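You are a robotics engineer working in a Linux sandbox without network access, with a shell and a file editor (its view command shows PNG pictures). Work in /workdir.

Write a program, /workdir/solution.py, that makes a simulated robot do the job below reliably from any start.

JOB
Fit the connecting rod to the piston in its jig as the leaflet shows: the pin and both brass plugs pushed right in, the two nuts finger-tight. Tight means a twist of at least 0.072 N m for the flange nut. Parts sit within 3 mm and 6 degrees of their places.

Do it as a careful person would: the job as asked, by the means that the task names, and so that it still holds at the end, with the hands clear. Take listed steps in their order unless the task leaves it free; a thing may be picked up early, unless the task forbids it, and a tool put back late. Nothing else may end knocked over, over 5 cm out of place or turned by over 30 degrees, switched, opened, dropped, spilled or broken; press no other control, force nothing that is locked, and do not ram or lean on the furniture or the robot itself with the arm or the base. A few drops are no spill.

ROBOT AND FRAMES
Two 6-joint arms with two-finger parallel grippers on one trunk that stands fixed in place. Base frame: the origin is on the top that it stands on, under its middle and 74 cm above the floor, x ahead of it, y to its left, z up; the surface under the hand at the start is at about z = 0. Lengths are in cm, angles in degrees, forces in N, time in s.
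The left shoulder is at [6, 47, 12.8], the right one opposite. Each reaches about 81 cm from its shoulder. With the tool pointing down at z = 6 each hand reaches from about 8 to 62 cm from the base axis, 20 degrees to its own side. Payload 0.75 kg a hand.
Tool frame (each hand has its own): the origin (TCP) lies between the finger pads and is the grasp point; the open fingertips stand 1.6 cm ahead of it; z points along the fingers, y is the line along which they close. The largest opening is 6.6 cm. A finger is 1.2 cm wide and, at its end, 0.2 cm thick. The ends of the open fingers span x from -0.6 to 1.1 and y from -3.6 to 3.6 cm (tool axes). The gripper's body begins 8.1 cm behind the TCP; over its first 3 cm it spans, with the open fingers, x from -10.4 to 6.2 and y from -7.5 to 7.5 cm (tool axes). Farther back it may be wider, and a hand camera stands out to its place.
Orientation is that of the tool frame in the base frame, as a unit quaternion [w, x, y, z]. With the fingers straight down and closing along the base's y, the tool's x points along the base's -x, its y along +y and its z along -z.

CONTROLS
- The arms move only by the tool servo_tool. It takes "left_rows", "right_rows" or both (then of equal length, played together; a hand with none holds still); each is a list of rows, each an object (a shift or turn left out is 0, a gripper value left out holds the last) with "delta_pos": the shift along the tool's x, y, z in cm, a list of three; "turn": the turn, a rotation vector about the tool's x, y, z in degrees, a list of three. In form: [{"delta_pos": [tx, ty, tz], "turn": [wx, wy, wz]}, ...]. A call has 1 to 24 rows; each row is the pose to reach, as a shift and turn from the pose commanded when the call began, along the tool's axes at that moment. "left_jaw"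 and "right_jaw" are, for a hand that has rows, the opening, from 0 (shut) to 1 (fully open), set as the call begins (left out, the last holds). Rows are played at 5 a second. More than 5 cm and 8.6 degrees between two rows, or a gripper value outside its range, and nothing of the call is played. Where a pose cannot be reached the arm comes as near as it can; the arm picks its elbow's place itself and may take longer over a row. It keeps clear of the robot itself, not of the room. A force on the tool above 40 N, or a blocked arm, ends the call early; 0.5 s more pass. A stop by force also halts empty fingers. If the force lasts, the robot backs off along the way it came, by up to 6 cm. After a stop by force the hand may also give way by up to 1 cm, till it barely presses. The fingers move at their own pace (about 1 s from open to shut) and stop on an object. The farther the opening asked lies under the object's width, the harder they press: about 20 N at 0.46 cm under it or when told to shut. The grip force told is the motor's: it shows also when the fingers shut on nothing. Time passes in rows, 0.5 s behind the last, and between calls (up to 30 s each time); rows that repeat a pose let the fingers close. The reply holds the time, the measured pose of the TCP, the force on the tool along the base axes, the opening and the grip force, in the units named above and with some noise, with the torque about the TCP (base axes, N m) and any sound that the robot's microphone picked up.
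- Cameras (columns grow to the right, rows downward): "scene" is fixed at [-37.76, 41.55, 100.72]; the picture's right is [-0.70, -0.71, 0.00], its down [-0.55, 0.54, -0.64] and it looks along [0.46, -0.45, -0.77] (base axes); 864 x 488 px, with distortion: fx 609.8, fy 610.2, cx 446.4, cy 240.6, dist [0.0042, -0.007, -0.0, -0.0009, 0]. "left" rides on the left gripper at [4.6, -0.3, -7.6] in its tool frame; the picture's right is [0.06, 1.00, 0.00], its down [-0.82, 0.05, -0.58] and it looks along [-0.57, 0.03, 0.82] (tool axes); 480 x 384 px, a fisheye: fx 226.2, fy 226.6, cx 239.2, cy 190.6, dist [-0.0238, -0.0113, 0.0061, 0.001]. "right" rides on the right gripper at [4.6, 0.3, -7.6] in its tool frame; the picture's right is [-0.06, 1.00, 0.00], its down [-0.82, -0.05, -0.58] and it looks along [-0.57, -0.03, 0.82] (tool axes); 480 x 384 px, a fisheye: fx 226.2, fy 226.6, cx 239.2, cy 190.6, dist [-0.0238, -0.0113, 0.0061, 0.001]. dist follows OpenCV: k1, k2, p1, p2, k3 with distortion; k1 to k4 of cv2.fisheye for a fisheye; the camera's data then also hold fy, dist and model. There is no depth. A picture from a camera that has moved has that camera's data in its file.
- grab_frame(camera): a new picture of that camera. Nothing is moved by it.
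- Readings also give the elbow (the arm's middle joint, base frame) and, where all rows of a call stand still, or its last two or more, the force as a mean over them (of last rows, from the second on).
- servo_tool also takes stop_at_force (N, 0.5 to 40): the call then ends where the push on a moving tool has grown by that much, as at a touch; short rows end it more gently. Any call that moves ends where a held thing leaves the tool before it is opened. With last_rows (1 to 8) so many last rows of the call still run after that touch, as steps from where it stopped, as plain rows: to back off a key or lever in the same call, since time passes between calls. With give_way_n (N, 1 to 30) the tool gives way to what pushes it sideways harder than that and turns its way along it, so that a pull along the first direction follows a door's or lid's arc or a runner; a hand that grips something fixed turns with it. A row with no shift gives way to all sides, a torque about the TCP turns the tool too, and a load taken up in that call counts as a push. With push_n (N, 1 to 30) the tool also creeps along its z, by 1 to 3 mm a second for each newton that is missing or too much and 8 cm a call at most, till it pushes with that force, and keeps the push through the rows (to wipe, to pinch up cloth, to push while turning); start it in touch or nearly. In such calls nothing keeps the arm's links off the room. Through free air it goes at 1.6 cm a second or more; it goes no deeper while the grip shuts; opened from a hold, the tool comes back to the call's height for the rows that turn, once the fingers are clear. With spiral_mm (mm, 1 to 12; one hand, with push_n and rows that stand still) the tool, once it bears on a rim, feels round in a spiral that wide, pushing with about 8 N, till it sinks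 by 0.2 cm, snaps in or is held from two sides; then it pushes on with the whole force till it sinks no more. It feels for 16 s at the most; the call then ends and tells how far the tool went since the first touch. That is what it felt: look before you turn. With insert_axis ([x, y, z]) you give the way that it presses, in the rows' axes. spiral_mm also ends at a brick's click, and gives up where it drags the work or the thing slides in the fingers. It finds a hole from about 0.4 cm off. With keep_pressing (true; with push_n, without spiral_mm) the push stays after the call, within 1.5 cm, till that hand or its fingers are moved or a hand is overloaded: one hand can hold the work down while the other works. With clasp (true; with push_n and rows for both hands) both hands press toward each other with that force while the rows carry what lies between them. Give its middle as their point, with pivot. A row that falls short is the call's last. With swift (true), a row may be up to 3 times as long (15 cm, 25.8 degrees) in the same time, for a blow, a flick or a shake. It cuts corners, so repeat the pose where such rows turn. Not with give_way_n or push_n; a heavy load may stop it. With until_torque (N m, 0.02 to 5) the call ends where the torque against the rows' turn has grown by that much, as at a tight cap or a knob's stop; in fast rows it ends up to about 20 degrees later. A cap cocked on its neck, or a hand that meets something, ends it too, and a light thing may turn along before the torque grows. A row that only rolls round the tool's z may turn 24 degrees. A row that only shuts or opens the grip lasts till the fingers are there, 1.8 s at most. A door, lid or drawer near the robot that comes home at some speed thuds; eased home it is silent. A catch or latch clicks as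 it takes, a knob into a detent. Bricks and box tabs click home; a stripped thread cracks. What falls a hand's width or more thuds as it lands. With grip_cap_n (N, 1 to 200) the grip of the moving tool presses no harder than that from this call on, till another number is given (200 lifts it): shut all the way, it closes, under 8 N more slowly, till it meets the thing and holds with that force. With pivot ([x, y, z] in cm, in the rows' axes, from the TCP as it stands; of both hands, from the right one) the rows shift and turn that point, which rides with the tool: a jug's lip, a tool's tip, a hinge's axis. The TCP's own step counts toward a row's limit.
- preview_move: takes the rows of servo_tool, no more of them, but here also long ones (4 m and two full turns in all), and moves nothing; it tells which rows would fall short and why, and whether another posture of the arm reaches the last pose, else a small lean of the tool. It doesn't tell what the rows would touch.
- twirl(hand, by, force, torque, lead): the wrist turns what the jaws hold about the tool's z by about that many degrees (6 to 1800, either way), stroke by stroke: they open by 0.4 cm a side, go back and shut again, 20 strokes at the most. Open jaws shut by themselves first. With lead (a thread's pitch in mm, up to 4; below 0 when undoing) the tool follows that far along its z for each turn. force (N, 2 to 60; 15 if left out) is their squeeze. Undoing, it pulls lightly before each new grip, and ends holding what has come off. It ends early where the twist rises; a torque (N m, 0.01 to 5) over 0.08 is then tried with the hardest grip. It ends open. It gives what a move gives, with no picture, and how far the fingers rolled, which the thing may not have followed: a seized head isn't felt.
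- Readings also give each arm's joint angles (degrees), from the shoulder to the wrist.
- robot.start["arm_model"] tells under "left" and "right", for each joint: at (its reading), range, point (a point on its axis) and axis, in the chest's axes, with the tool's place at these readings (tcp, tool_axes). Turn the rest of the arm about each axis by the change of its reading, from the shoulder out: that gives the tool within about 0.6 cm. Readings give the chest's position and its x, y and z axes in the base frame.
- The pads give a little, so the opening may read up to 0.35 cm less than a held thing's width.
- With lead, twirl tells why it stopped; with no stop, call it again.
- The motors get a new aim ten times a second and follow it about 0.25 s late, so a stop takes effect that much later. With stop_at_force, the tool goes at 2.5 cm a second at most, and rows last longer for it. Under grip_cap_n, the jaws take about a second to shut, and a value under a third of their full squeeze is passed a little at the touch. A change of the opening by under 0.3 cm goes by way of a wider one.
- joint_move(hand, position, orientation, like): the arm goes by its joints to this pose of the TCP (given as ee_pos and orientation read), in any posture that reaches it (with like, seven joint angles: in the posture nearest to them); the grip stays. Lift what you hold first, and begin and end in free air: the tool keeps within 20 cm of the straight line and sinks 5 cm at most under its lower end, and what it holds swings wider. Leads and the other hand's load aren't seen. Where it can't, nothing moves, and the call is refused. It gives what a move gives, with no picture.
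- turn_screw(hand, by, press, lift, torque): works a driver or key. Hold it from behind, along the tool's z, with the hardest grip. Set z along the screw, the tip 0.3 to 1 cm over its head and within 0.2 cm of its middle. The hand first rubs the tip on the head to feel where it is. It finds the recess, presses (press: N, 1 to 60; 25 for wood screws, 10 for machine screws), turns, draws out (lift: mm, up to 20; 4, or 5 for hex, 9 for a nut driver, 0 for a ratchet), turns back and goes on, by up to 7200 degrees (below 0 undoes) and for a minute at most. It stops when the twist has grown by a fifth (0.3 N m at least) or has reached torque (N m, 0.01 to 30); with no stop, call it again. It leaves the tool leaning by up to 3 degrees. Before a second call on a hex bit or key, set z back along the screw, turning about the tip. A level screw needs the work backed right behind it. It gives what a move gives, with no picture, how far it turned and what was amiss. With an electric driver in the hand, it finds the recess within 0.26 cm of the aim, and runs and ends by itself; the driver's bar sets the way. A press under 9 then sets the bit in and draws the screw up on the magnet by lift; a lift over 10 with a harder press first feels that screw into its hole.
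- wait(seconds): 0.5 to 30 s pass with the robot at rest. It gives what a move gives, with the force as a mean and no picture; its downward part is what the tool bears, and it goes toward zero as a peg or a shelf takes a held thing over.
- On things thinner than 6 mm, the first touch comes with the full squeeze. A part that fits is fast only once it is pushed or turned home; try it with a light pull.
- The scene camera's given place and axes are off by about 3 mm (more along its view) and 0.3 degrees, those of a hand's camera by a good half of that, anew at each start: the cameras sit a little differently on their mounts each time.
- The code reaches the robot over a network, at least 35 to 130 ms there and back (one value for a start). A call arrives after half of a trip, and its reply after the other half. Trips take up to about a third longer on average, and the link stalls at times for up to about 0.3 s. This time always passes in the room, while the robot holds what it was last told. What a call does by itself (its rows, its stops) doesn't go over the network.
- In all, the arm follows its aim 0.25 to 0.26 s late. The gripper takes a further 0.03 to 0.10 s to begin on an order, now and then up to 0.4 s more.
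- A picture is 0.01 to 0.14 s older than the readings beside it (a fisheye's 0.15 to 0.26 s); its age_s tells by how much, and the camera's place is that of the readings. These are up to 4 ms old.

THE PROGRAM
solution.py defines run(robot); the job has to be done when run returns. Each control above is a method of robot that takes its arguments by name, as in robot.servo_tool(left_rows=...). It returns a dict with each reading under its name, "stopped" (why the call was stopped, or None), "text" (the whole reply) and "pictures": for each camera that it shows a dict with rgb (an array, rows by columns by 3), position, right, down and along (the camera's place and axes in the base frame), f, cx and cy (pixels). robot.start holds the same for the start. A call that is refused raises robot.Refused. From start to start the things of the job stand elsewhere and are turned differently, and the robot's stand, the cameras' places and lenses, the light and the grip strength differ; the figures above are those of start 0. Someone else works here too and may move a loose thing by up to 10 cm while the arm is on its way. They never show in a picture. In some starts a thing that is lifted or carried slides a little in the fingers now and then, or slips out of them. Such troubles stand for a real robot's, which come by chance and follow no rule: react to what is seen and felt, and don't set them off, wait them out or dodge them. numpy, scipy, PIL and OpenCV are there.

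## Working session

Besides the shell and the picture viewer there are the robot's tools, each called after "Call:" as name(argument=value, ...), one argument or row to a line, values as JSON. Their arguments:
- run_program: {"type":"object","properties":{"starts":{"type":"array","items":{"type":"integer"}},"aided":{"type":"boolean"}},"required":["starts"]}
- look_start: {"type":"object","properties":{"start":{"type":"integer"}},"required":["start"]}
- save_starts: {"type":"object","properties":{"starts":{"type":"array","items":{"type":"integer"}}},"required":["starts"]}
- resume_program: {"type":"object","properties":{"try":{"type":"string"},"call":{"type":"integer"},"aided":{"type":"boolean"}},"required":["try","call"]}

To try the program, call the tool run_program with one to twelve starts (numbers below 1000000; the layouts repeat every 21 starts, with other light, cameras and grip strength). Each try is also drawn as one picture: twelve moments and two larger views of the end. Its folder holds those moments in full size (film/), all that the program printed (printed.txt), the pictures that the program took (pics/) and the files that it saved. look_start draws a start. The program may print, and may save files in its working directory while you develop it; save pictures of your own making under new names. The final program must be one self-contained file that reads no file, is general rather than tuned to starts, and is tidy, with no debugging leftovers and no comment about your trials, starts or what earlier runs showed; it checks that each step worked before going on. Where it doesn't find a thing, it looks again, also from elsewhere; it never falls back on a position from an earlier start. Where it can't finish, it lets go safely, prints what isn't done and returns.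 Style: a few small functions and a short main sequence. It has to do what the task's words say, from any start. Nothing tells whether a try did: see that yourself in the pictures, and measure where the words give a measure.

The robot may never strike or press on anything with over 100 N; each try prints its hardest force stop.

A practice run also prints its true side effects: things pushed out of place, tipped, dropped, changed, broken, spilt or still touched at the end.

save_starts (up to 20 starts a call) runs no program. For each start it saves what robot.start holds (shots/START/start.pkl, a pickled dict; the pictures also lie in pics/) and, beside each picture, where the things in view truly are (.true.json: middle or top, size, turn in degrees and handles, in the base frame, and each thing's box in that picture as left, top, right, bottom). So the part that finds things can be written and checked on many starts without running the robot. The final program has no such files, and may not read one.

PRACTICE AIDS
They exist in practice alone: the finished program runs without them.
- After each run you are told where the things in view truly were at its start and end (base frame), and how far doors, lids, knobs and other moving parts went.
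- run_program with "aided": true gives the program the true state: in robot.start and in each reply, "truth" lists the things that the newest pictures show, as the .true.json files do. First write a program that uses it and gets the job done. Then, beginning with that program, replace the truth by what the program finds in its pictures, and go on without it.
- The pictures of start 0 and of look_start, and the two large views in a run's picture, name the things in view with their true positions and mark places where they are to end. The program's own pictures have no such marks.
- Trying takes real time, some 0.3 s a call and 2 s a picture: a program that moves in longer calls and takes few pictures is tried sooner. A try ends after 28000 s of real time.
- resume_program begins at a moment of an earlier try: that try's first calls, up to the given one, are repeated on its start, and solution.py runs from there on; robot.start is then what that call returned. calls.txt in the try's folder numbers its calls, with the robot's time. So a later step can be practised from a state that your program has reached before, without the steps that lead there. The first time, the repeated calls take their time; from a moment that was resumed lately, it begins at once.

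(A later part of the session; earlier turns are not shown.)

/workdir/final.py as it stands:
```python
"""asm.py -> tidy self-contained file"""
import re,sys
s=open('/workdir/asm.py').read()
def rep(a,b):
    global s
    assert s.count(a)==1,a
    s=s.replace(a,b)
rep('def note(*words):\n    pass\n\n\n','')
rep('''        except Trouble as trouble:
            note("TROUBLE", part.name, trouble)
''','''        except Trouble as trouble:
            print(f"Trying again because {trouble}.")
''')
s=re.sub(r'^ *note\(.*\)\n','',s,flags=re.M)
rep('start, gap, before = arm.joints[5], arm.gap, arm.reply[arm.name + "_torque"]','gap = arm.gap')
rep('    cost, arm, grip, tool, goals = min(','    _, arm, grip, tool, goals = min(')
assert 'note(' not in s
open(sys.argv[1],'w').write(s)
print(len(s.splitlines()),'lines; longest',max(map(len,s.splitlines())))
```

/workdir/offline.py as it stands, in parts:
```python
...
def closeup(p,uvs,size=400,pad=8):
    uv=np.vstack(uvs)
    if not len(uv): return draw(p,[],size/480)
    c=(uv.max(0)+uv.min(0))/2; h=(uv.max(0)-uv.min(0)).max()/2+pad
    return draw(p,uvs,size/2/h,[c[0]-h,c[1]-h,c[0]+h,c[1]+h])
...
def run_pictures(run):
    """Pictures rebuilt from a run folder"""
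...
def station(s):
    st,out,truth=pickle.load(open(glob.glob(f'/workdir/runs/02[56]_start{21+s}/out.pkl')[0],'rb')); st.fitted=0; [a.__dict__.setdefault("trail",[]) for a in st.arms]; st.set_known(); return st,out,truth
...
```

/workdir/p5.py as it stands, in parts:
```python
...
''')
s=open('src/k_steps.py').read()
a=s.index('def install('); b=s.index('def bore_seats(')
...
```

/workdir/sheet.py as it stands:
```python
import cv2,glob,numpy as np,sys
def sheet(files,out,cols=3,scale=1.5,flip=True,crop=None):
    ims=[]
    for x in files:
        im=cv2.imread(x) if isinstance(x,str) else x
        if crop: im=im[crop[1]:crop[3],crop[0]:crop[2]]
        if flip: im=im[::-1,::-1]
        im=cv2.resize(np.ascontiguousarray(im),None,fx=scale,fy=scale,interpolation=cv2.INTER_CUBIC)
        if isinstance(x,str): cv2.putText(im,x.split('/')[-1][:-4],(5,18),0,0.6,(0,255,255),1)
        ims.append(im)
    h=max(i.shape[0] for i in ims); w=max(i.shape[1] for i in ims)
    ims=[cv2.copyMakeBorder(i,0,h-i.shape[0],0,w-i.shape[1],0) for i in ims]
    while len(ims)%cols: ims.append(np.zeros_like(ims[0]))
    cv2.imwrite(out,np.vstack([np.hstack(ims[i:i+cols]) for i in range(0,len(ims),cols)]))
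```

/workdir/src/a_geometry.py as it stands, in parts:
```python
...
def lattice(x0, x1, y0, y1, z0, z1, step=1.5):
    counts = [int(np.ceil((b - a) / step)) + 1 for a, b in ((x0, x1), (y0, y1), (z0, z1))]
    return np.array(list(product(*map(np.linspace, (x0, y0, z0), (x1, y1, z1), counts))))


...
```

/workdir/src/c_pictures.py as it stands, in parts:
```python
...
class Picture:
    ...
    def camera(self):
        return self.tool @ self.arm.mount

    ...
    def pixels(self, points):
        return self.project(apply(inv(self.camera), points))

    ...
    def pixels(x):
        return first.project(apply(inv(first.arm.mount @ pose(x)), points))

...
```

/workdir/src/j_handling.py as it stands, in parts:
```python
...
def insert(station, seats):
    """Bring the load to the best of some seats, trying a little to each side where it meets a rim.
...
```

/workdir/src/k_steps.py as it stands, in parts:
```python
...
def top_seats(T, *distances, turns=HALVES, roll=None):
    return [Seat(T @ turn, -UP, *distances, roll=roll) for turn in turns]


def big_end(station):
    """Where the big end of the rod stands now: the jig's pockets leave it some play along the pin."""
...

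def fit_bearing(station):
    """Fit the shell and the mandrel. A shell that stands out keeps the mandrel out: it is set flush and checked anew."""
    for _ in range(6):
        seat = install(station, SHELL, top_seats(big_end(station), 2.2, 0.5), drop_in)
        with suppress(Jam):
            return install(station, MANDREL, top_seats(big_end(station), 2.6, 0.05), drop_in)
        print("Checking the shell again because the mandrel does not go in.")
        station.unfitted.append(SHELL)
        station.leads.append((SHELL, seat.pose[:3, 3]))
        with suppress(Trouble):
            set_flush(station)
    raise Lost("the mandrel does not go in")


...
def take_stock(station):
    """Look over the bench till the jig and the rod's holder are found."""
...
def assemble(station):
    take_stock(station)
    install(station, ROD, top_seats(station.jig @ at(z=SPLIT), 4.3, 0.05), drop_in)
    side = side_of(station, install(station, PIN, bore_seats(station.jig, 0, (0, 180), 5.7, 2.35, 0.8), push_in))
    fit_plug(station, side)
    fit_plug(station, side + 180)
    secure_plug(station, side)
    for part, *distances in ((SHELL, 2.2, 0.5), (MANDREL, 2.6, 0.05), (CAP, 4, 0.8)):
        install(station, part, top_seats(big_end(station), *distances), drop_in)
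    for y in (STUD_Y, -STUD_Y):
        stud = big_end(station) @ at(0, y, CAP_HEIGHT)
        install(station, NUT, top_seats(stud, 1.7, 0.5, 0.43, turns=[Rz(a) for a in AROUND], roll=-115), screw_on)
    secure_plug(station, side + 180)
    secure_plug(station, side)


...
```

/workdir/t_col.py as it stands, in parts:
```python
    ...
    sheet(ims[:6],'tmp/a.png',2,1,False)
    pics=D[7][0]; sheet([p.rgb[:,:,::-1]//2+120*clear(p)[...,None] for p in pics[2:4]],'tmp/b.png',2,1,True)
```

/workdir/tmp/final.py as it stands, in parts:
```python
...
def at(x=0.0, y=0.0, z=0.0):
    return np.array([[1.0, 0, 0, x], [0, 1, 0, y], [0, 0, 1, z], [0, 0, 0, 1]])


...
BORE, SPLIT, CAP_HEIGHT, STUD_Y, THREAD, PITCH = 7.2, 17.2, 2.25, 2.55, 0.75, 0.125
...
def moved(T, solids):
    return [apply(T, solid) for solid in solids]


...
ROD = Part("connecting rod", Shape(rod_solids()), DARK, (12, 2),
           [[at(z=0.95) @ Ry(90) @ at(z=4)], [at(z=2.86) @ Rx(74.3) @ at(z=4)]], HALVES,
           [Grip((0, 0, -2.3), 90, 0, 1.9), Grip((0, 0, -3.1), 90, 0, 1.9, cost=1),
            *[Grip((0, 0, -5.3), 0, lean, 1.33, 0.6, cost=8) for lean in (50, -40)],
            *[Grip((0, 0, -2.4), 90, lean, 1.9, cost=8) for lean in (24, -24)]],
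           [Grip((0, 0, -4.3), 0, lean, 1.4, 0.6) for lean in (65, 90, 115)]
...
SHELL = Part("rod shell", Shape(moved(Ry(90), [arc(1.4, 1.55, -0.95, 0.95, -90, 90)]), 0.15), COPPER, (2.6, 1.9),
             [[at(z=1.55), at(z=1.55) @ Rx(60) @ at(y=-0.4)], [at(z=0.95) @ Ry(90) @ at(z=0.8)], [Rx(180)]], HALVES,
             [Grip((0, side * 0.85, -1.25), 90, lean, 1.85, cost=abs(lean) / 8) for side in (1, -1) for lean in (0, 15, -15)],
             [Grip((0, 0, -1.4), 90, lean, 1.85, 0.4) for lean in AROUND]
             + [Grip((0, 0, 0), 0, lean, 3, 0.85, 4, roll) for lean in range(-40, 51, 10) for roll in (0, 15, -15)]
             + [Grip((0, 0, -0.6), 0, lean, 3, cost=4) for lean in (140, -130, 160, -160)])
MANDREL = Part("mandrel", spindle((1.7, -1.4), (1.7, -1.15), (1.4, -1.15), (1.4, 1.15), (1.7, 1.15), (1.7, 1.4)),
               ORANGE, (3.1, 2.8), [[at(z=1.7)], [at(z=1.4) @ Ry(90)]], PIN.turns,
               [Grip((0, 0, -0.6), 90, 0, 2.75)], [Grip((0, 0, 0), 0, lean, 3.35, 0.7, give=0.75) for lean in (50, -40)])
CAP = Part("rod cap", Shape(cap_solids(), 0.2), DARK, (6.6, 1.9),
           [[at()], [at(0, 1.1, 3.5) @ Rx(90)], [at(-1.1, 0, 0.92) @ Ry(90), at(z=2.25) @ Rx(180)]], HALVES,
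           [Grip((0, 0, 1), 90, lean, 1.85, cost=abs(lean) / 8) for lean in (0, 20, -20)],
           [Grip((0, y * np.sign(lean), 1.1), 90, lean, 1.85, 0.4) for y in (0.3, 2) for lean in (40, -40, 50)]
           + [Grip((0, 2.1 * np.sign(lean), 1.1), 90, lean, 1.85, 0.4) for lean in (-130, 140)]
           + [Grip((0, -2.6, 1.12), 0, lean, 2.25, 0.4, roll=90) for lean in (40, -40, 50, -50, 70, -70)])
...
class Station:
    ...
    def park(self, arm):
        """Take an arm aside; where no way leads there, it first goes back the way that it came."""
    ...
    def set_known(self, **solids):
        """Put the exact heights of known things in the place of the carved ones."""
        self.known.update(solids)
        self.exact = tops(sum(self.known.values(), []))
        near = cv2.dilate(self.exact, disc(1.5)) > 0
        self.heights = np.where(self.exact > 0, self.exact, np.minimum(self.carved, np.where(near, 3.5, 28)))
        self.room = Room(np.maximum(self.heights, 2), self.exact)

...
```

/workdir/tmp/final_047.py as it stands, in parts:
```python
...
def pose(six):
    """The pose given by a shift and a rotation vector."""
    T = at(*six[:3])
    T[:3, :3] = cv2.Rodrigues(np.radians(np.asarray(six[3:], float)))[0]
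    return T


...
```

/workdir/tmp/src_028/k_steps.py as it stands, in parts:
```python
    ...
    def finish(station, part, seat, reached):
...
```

```bash
cd /workdir; python - <<'E'
f='src/k_steps.py'; s=open(f).read()
a='''    for part, *distances in ((SHELL, 2.2, 0.5), (MANDREL, 2.6, 0.05), (CAP, 4, 0.8)):
        install(station, part, top_seats(big_end(station), *distances), drop_in)
'''
b='''    fit_bearing(station)
    install(station, CAP, top_seats(big_end(station), 4, 0.8), drop_in)
'''
assert a in s; open(f,'w').write(s.replace(a,b))
E
python build.py; python final.py tmp/final_048.py; diff tmp/final_047.py tmp/final_048.py
cp tmp/final_048.py solution.py; cat >> solution.py <<'E'


_install, _skip, _flush = install, [True], set_flush


def install(station, part, seats, finish):
    if part is SHELL and _skip:
        _skip.pop()
        station.unfitted.remove(SHELL)
        return seats[0]
    seat = _install(station, part, seats, finish)
    print("installed", part.name)
    return seat


def set_flush(station):
    try:
        _flush(station)
        print("flush done")
    except Trouble as trouble:
        print("flush trouble", trouble)
        raise


def assemble(station):
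    station.unfitted = [SHELL, MANDREL]
    station.park(station.arms[1])
    take_stock(station)
    station.set_known(**{ROD.name: moved(station.jig @ at(z=SPLIT), ROD.shape.solids)})
    fit_bearing(station)
E
python -c "import solution"
```

```text
1718 lines
1694 lines; longest 136
21a22,25
> class Jam(Exception):
>     """The mandrel does not go into the shell."""
> 
> 
1201a1206
> FEW_FEELERS = ((0, 0), (0, 0.1), (0, -0.1))     # for the mandrel, which may push the shell aside
1399c1404,1405
<     for attempt, offset in enumerate(FEELERS):
---
>     on_shell = load.part is MANDREL and not seat.on_bench
>     for attempt, offset in enumerate(FEW_FEELERS if on_shell else FEELERS):
1418c1424
<     raise Trouble(f"the {load.part.name} does not go in")
---
>     raise Jam if on_shell else Trouble(f"the {load.part.name} does not go in")
1558a1565,1592
> def set_flush(station):
>     """Lay the load aside and pinch the big end, which slides the shell flush with it."""
>     if station.load:
>         lay_aside(station)
>     seats, hold = top_seats(big_end(station), LIFT, 0), ROD.grips[0].pose
>     _, seat, arm = min([(*best_seat(station, arm, hold, seats), arm) for arm in station.arms], key=RANK)
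>     picture = station.look(arm, seat.short(LIFT + 2) @ hold)
>     goal = jig_offset(station, picture, False) @ seat.pose @ hold
>     arm.settle(goal @ at(z=-2), TIP, -UP, 0.06, 5)
>     arm.advance(goal, TIP, -UP)
>     arm.grip(0)
>     let_go(station, arm, OPEN)
> 
> 
> def fit_bearing(station):
>     """Fit the shell and the mandrel. A shell that stands out keeps the mandrel out: it is set flush and checked anew."""
>     for _ in range(6):
>         seat = install(station, SHELL, top_seats(big_end(station), 2.2, 0.5), drop_in)
>         with suppress(Jam):
>             return install(station, MANDREL, top_seats(big_end(station), 2.6, 0.05), drop_in)
>         print("Checking the shell again because the mandrel does not go in.")
>         station.unfitted.append(SHELL)
>         station.leads.append((SHELL, seat.pose[:3, 3]))
>         with suppress(Trouble):
>             set_flush(station)
>     raise Lost("the mandrel does not go in")
> 
> 
1640,1641c1674,1675
<     for part, *distances in ((SHELL, 2.2, 0.5), (MANDREL, 2.6, 0.05), (CAP, 4, 0.8)):
<         install(station, part, top_seats(big_end(station), *distances), drop_in)
---
>     fit_bearing(station)
>     install(station, CAP, top_seats(big_end(station), 4, 0.8), drop_in)
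```

Call:
resume_program(
  try="047_start217",
  call=620,
  aided=false,
)

```text
start 217: the program ran to its end; ended at 1816 s after 272 calls; force stops 0; side effects: none; picture: runs/048_start217/film.png
truly, at the start (base frame, cm): connecting rod middle [25.0, 22.8, 9.0], turned -109.0 degrees; gudgeon pin middle [7.5, 20.6, 1.2], turned 146.0 degrees; pin plug middle [11.9, 9.5, 0.7], turned 33.0 degrees; pin plug middle [4.1, 29.9, 0.7], turned -168.0 degrees; rod shell middle [26.5, 10.5, 0.8], turned 25.0 degrees; setting mandrel middle [22.1, -11.7, 1.7], turned -16.0 degrees; rod cap middle [3.1, -15.6, 1.1], turned 140.0 degrees; flange nut middle [14.3, -26.4, 0.5], turned -1.0 degrees; flange nut middle [3.2, -30.9, 1.7], turned 64.0 degrees; rod holder middle [25.0, 22.8, 6.1], turned -109.0 degrees; leaflet middle [50.1, -23.1, 13.3], turned -72.0 degrees; piston middle [16.0, 0.0, 7.1], turned -90.0 degrees; mandrel holder middle [21.0, -24.0, 1.1], turned -90.0 degrees; pin holder middle [11.2, 20.3, 1.1], turned -102.0 degrees; nut holder middle [3.5, -27.3, 0.9], turned -126.0 degrees
truly, at the end (base frame, cm): connecting rod middle [16.0, 0.0, 13.3], turned 90.0 degrees; pin plug middle [15.9, -1.9, 7.2], turned -91.0 degrees; rod shell middle [16.2, 0.1, 16.4], turned -90.0 degrees; setting mandrel middle [16.0, 0.1, 17.2], turned -90.0 degrees; rod cap middle [3.1, -15.6, 1.1], turned 140.0 degrees; flange nut middle [13.5, -28.1, 0.5], turned -9.0 degrees; flange nut middle [3.2, -30.9, 1.7], turned 64.0 degrees; rod holder middle [24.7, 23.3, 6.1], turned -109.0 degrees; mandrel holder middle [21.1, -24.0, 1.1], turned -89.0 degrees; leaflet middle [50.1, -23.1, 13.3], turned -72.0 degrees; nut holder middle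 [3.5, -27.3, 0.9], turned -126.0 degrees; pin holder middle [11.2, 20.3, 1.1], turned -102.0 degrees
Trying again because the right arm was stopped: stopped in row 23 (right hand): the held thing left the tool; the commanded pose is now the measured one.
Checking the shell again because the mandrel does not go in.
flush done
installed rod shell
installed mandrel
```

```bash
cd /workdir; cp solution.py tmp/harness_048.py; cp tmp/final_047.py solution.py
```

```text
(no output)
```

```bash
cd /workdir; cat > tmp/sheet48.py <<'E'
import cv2, numpy as np, glob
fs=sorted([f for f in glob.glob('runs/048_start217/pics/*.png') if 'scene' not in f], key=lambda f:int(f.split('/')[-1].split('_')[0]))[-30:]
ims=[]
for f in fs:
    im=cv2.resize(cv2.imread(f)[40:260,130:350],(300,300),interpolation=cv2.INTER_CUBIC); cv2.putText(im,f.split('/')[-1][:-4],(5,20),0,.6,(0,255,255),2); ims.append(im)
cv2.imwrite('tmp/a.png',np.vstack([np.hstack(ims[i:i+6]) for i in range(0,len(ims),6)]))
E
python tmp/sheet48.py
cat > tmp/equiv.py <<'E'
import importlib.util, sys, numpy as np
def trace(path):
    spec=importlib.util.spec_from_file_location(path[-6:-3],path); m=importlib.util.module_from_spec(spec); sys.modules[spec.name]=m; spec.loader.exec_module(m); log=[]
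    class S: jig=m.at(16,0,0)
    def install(st,part,seats,finish):
        log.append((part.name,finish.__name__,[(s.pose.round(6).tolist(),s.way.tolist(),s.free,s.release,s.slack,s.cost,s.roll) for s in seats])); return seats[0]
    m.install=install; m.take_stock=lambda st:log.append('stock'); m.secure_plug=lambda st,side:log.append(('secure',side))
    m.big_end=lambda st:(log.append('big_end'),m.at(16,0,17.2))[1]
    m.assemble(S()); return log
a,b=trace('tmp/final_047.py'),trace('tmp/final_048.py'); print('same sequence without a jam:',a==b,len(a))
E
timeout 100 python tmp/equiv.py; python -m pyflakes tmp/final_048.py 2>&1 | head; grep -n "open(\|pickle\|truth\|note(" tmp/final_048.py
```

```text
same sequence without a jam: True 18
python3.13: No module named pyflakes
```

View /workdir/tmp/a.png

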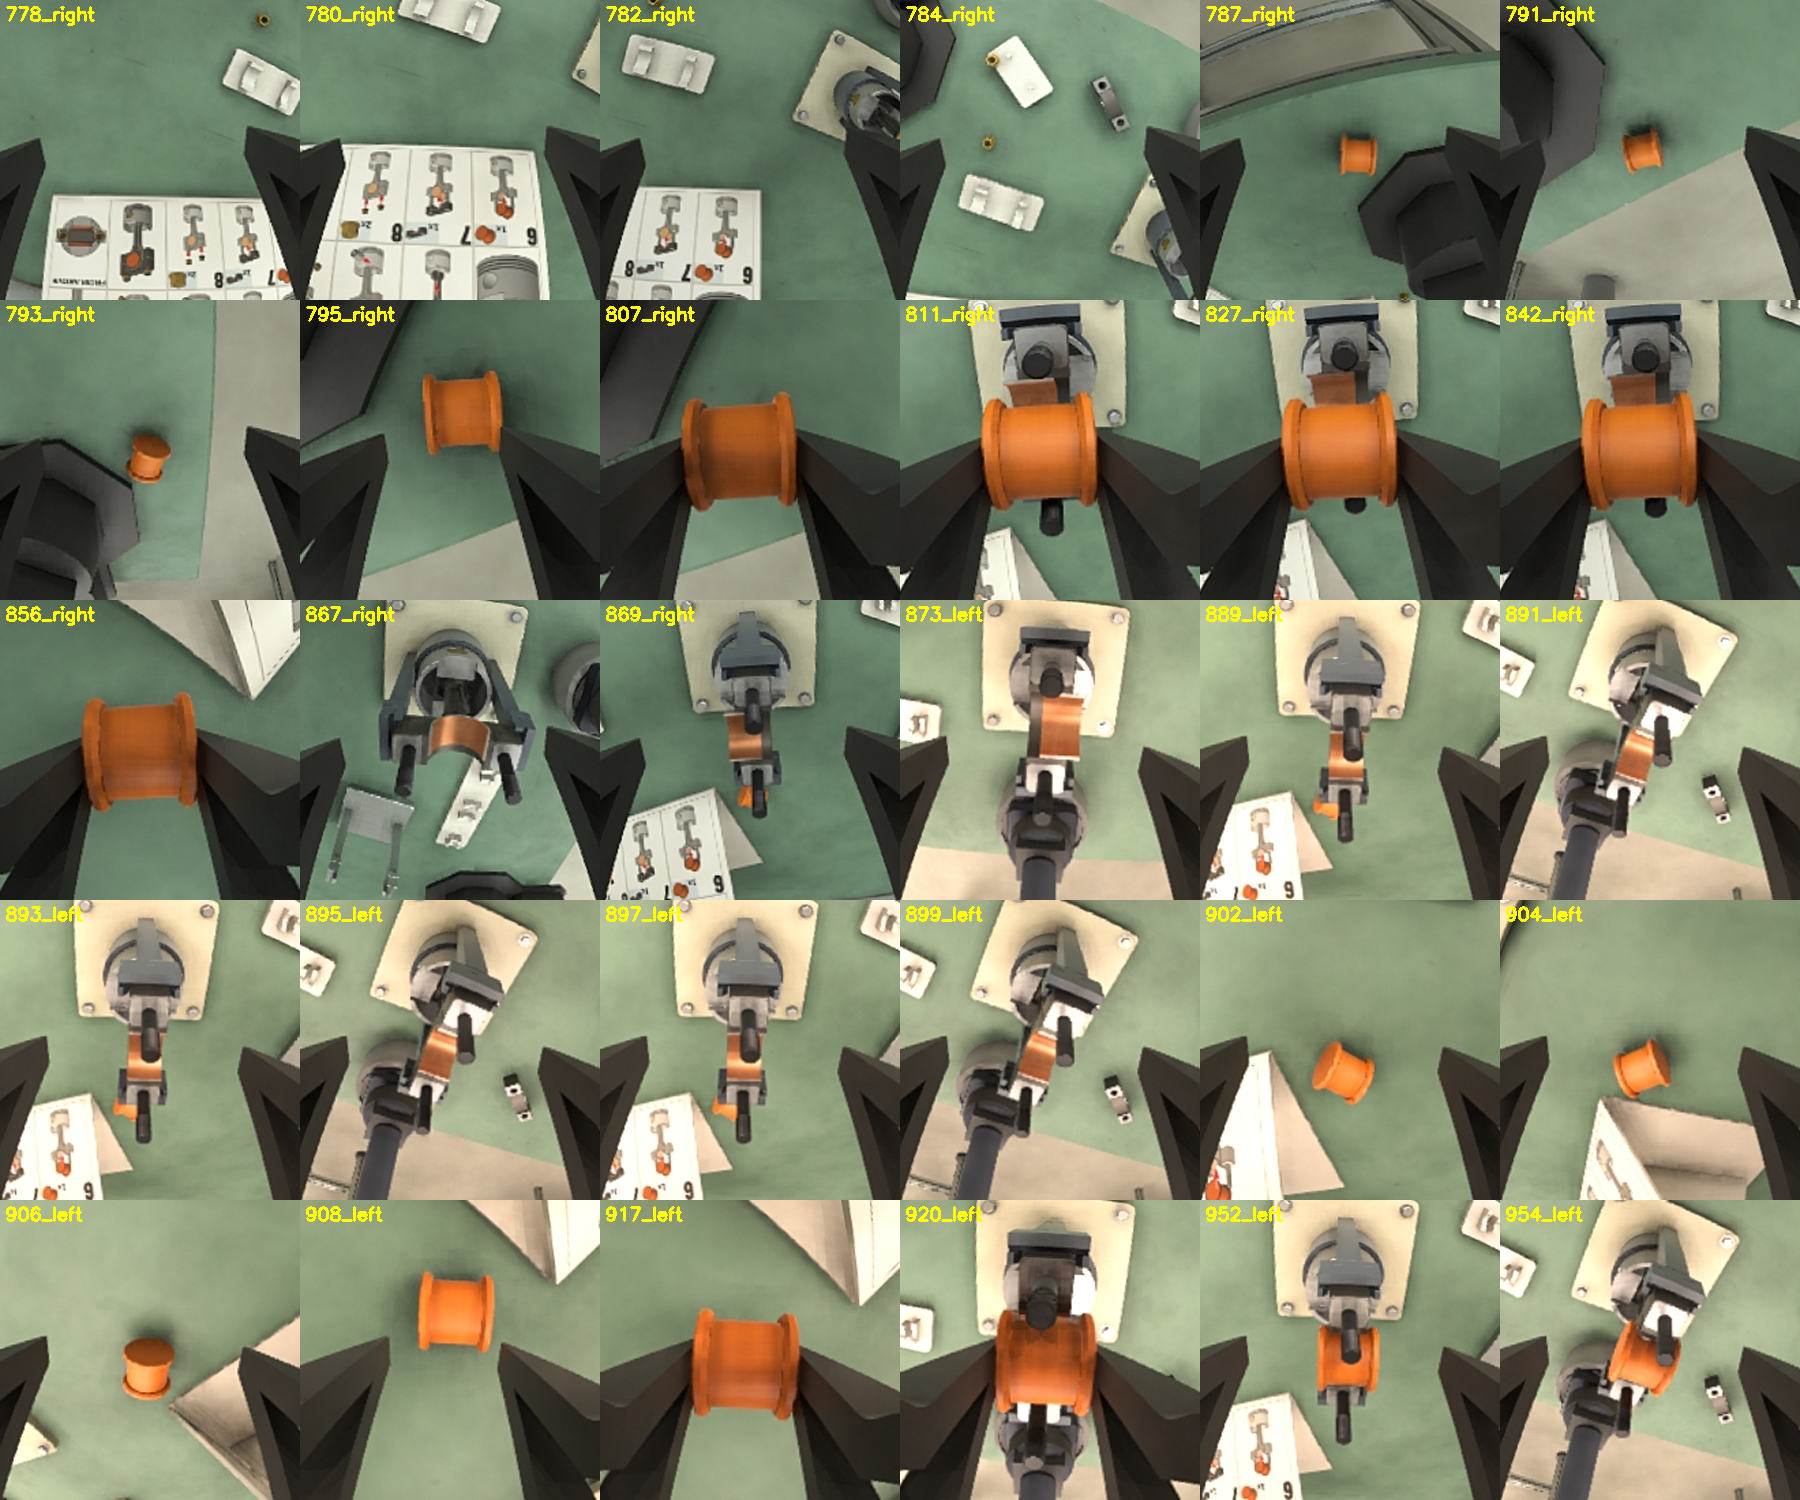

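```bash
cd /workdir; cat > tmp/end47.py <<'E'
import sys; sys.path.insert(0,'/workdir')
from offline import *
ims=[]
J={210:(16,-5),211:(14,-10),212:(14,-10),214:(11,5),218:(19,-5)}
for s in range(210,220):
    arms,pics=run_pictures(f'047_start{s}'); pics.sort(key=lambda p:int(p.file.split('/')[-1].split('_')[0])); c=np.array([*J.get(s,(16,0)),18.5])
    high=[p for p in pics if p.camera[2,3]>28 and norm(p.pixels(c)-p.centre)<110]; p=high[-1]
    im=cv2.resize(closeup(p,[p.pixels(c+lattice(-3.6,3.6,-3.6,3.6,-1,1,8))],300,6),(300,300)); cv2.putText(im,f'{s}',(5,20),0,.7,(0,255,255),2); ims.append(im)
cv2.imwrite('tmp/b.png',np.vstack([np.hstack(ims[:5]),np.hstack(ims[5:])]))
E
timeout 120 python tmp/end47.py
```

```text
(no output)
```

View /workdir/tmp/b.png

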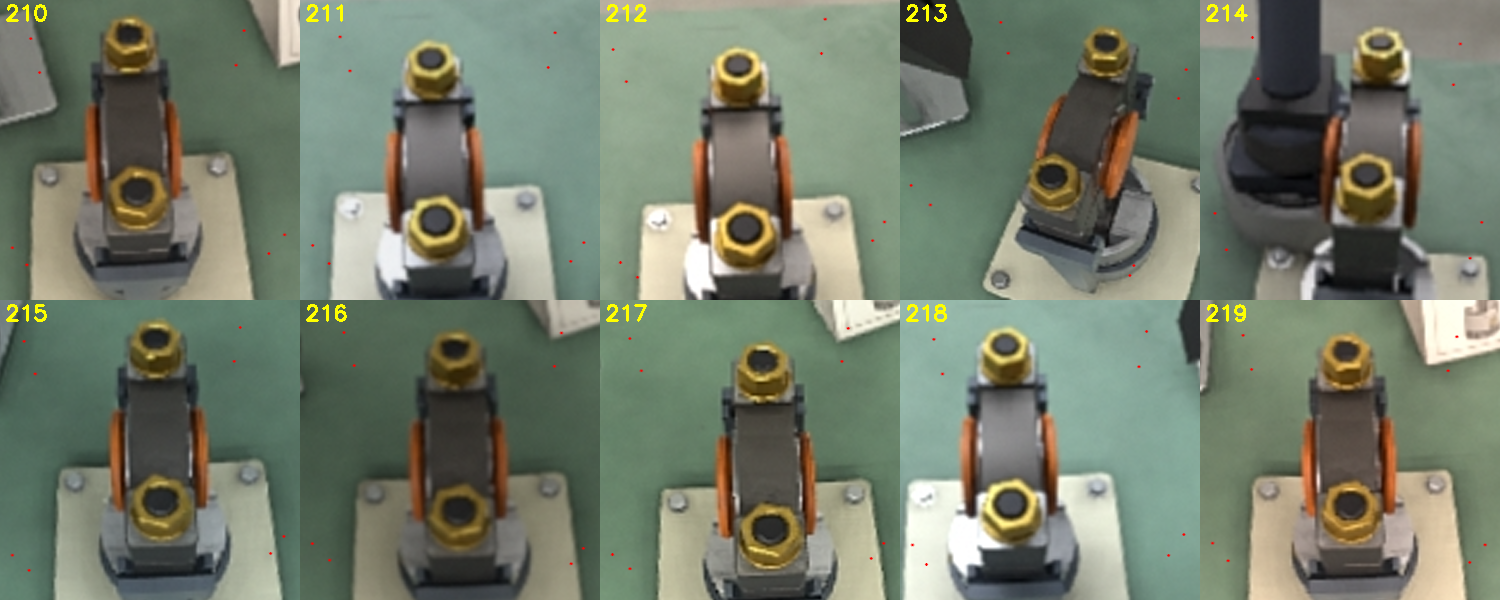

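```bash
cd /workdir; cp tmp/final_048.py solution.py; python -c "import solution; print('imports', callable(solution.run))"; head -c $(stat -c %s solution.py) tmp/harness_048.py | cmp - solution.py && echo "identical to the tested code"; grep -c "_skip\|_flush(station)$" solution.py; grep -n "_skip\|_install" solution.py; tail -32 solution.py
```

```text
imports True
identical to the tested code
1
            return station.find_holder()
    raise Lost("the jig is not to be found")


def assemble(station):
    take_stock(station)
    install(station, ROD, top_seats(station.jig @ at(z=SPLIT), 4.3, 0.05), drop_in)
    side = side_of(station, install(station, PIN, bore_seats(station.jig, 0, (0, 180), 5.7, 2.35, 0.8), push_in))
    fit_plug(station, side)
    fit_plug(station, side + 180)
    secure_plug(station, side)
    fit_bearing(station)
    install(station, CAP, top_seats(big_end(station), 4, 0.8), drop_in)
    for y in (STUD_Y, -STUD_Y):
        stud = big_end(station) @ at(0, y, CAP_HEIGHT)
        install(station, NUT, top_seats(stud, 1.7, 0.5, 0.43, turns=[Rz(a) for a in AROUND], roll=-115), screw_on)
    secure_plug(station, side + 180)
    secure_plug(station, side)


def run(robot):
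    station = Station(robot)
    try:
        assemble(station)
    except (Trouble, Lost) as trouble:
        print(f"Stopped because {trouble}. Not done:", ", ".join(part.name for part in station.unfitted))
    for _ in range(3):
        with suppress(Trouble):
            if station.load:
                lay_aside(station)
            if station.busy:
                station.park(station.busy)
```

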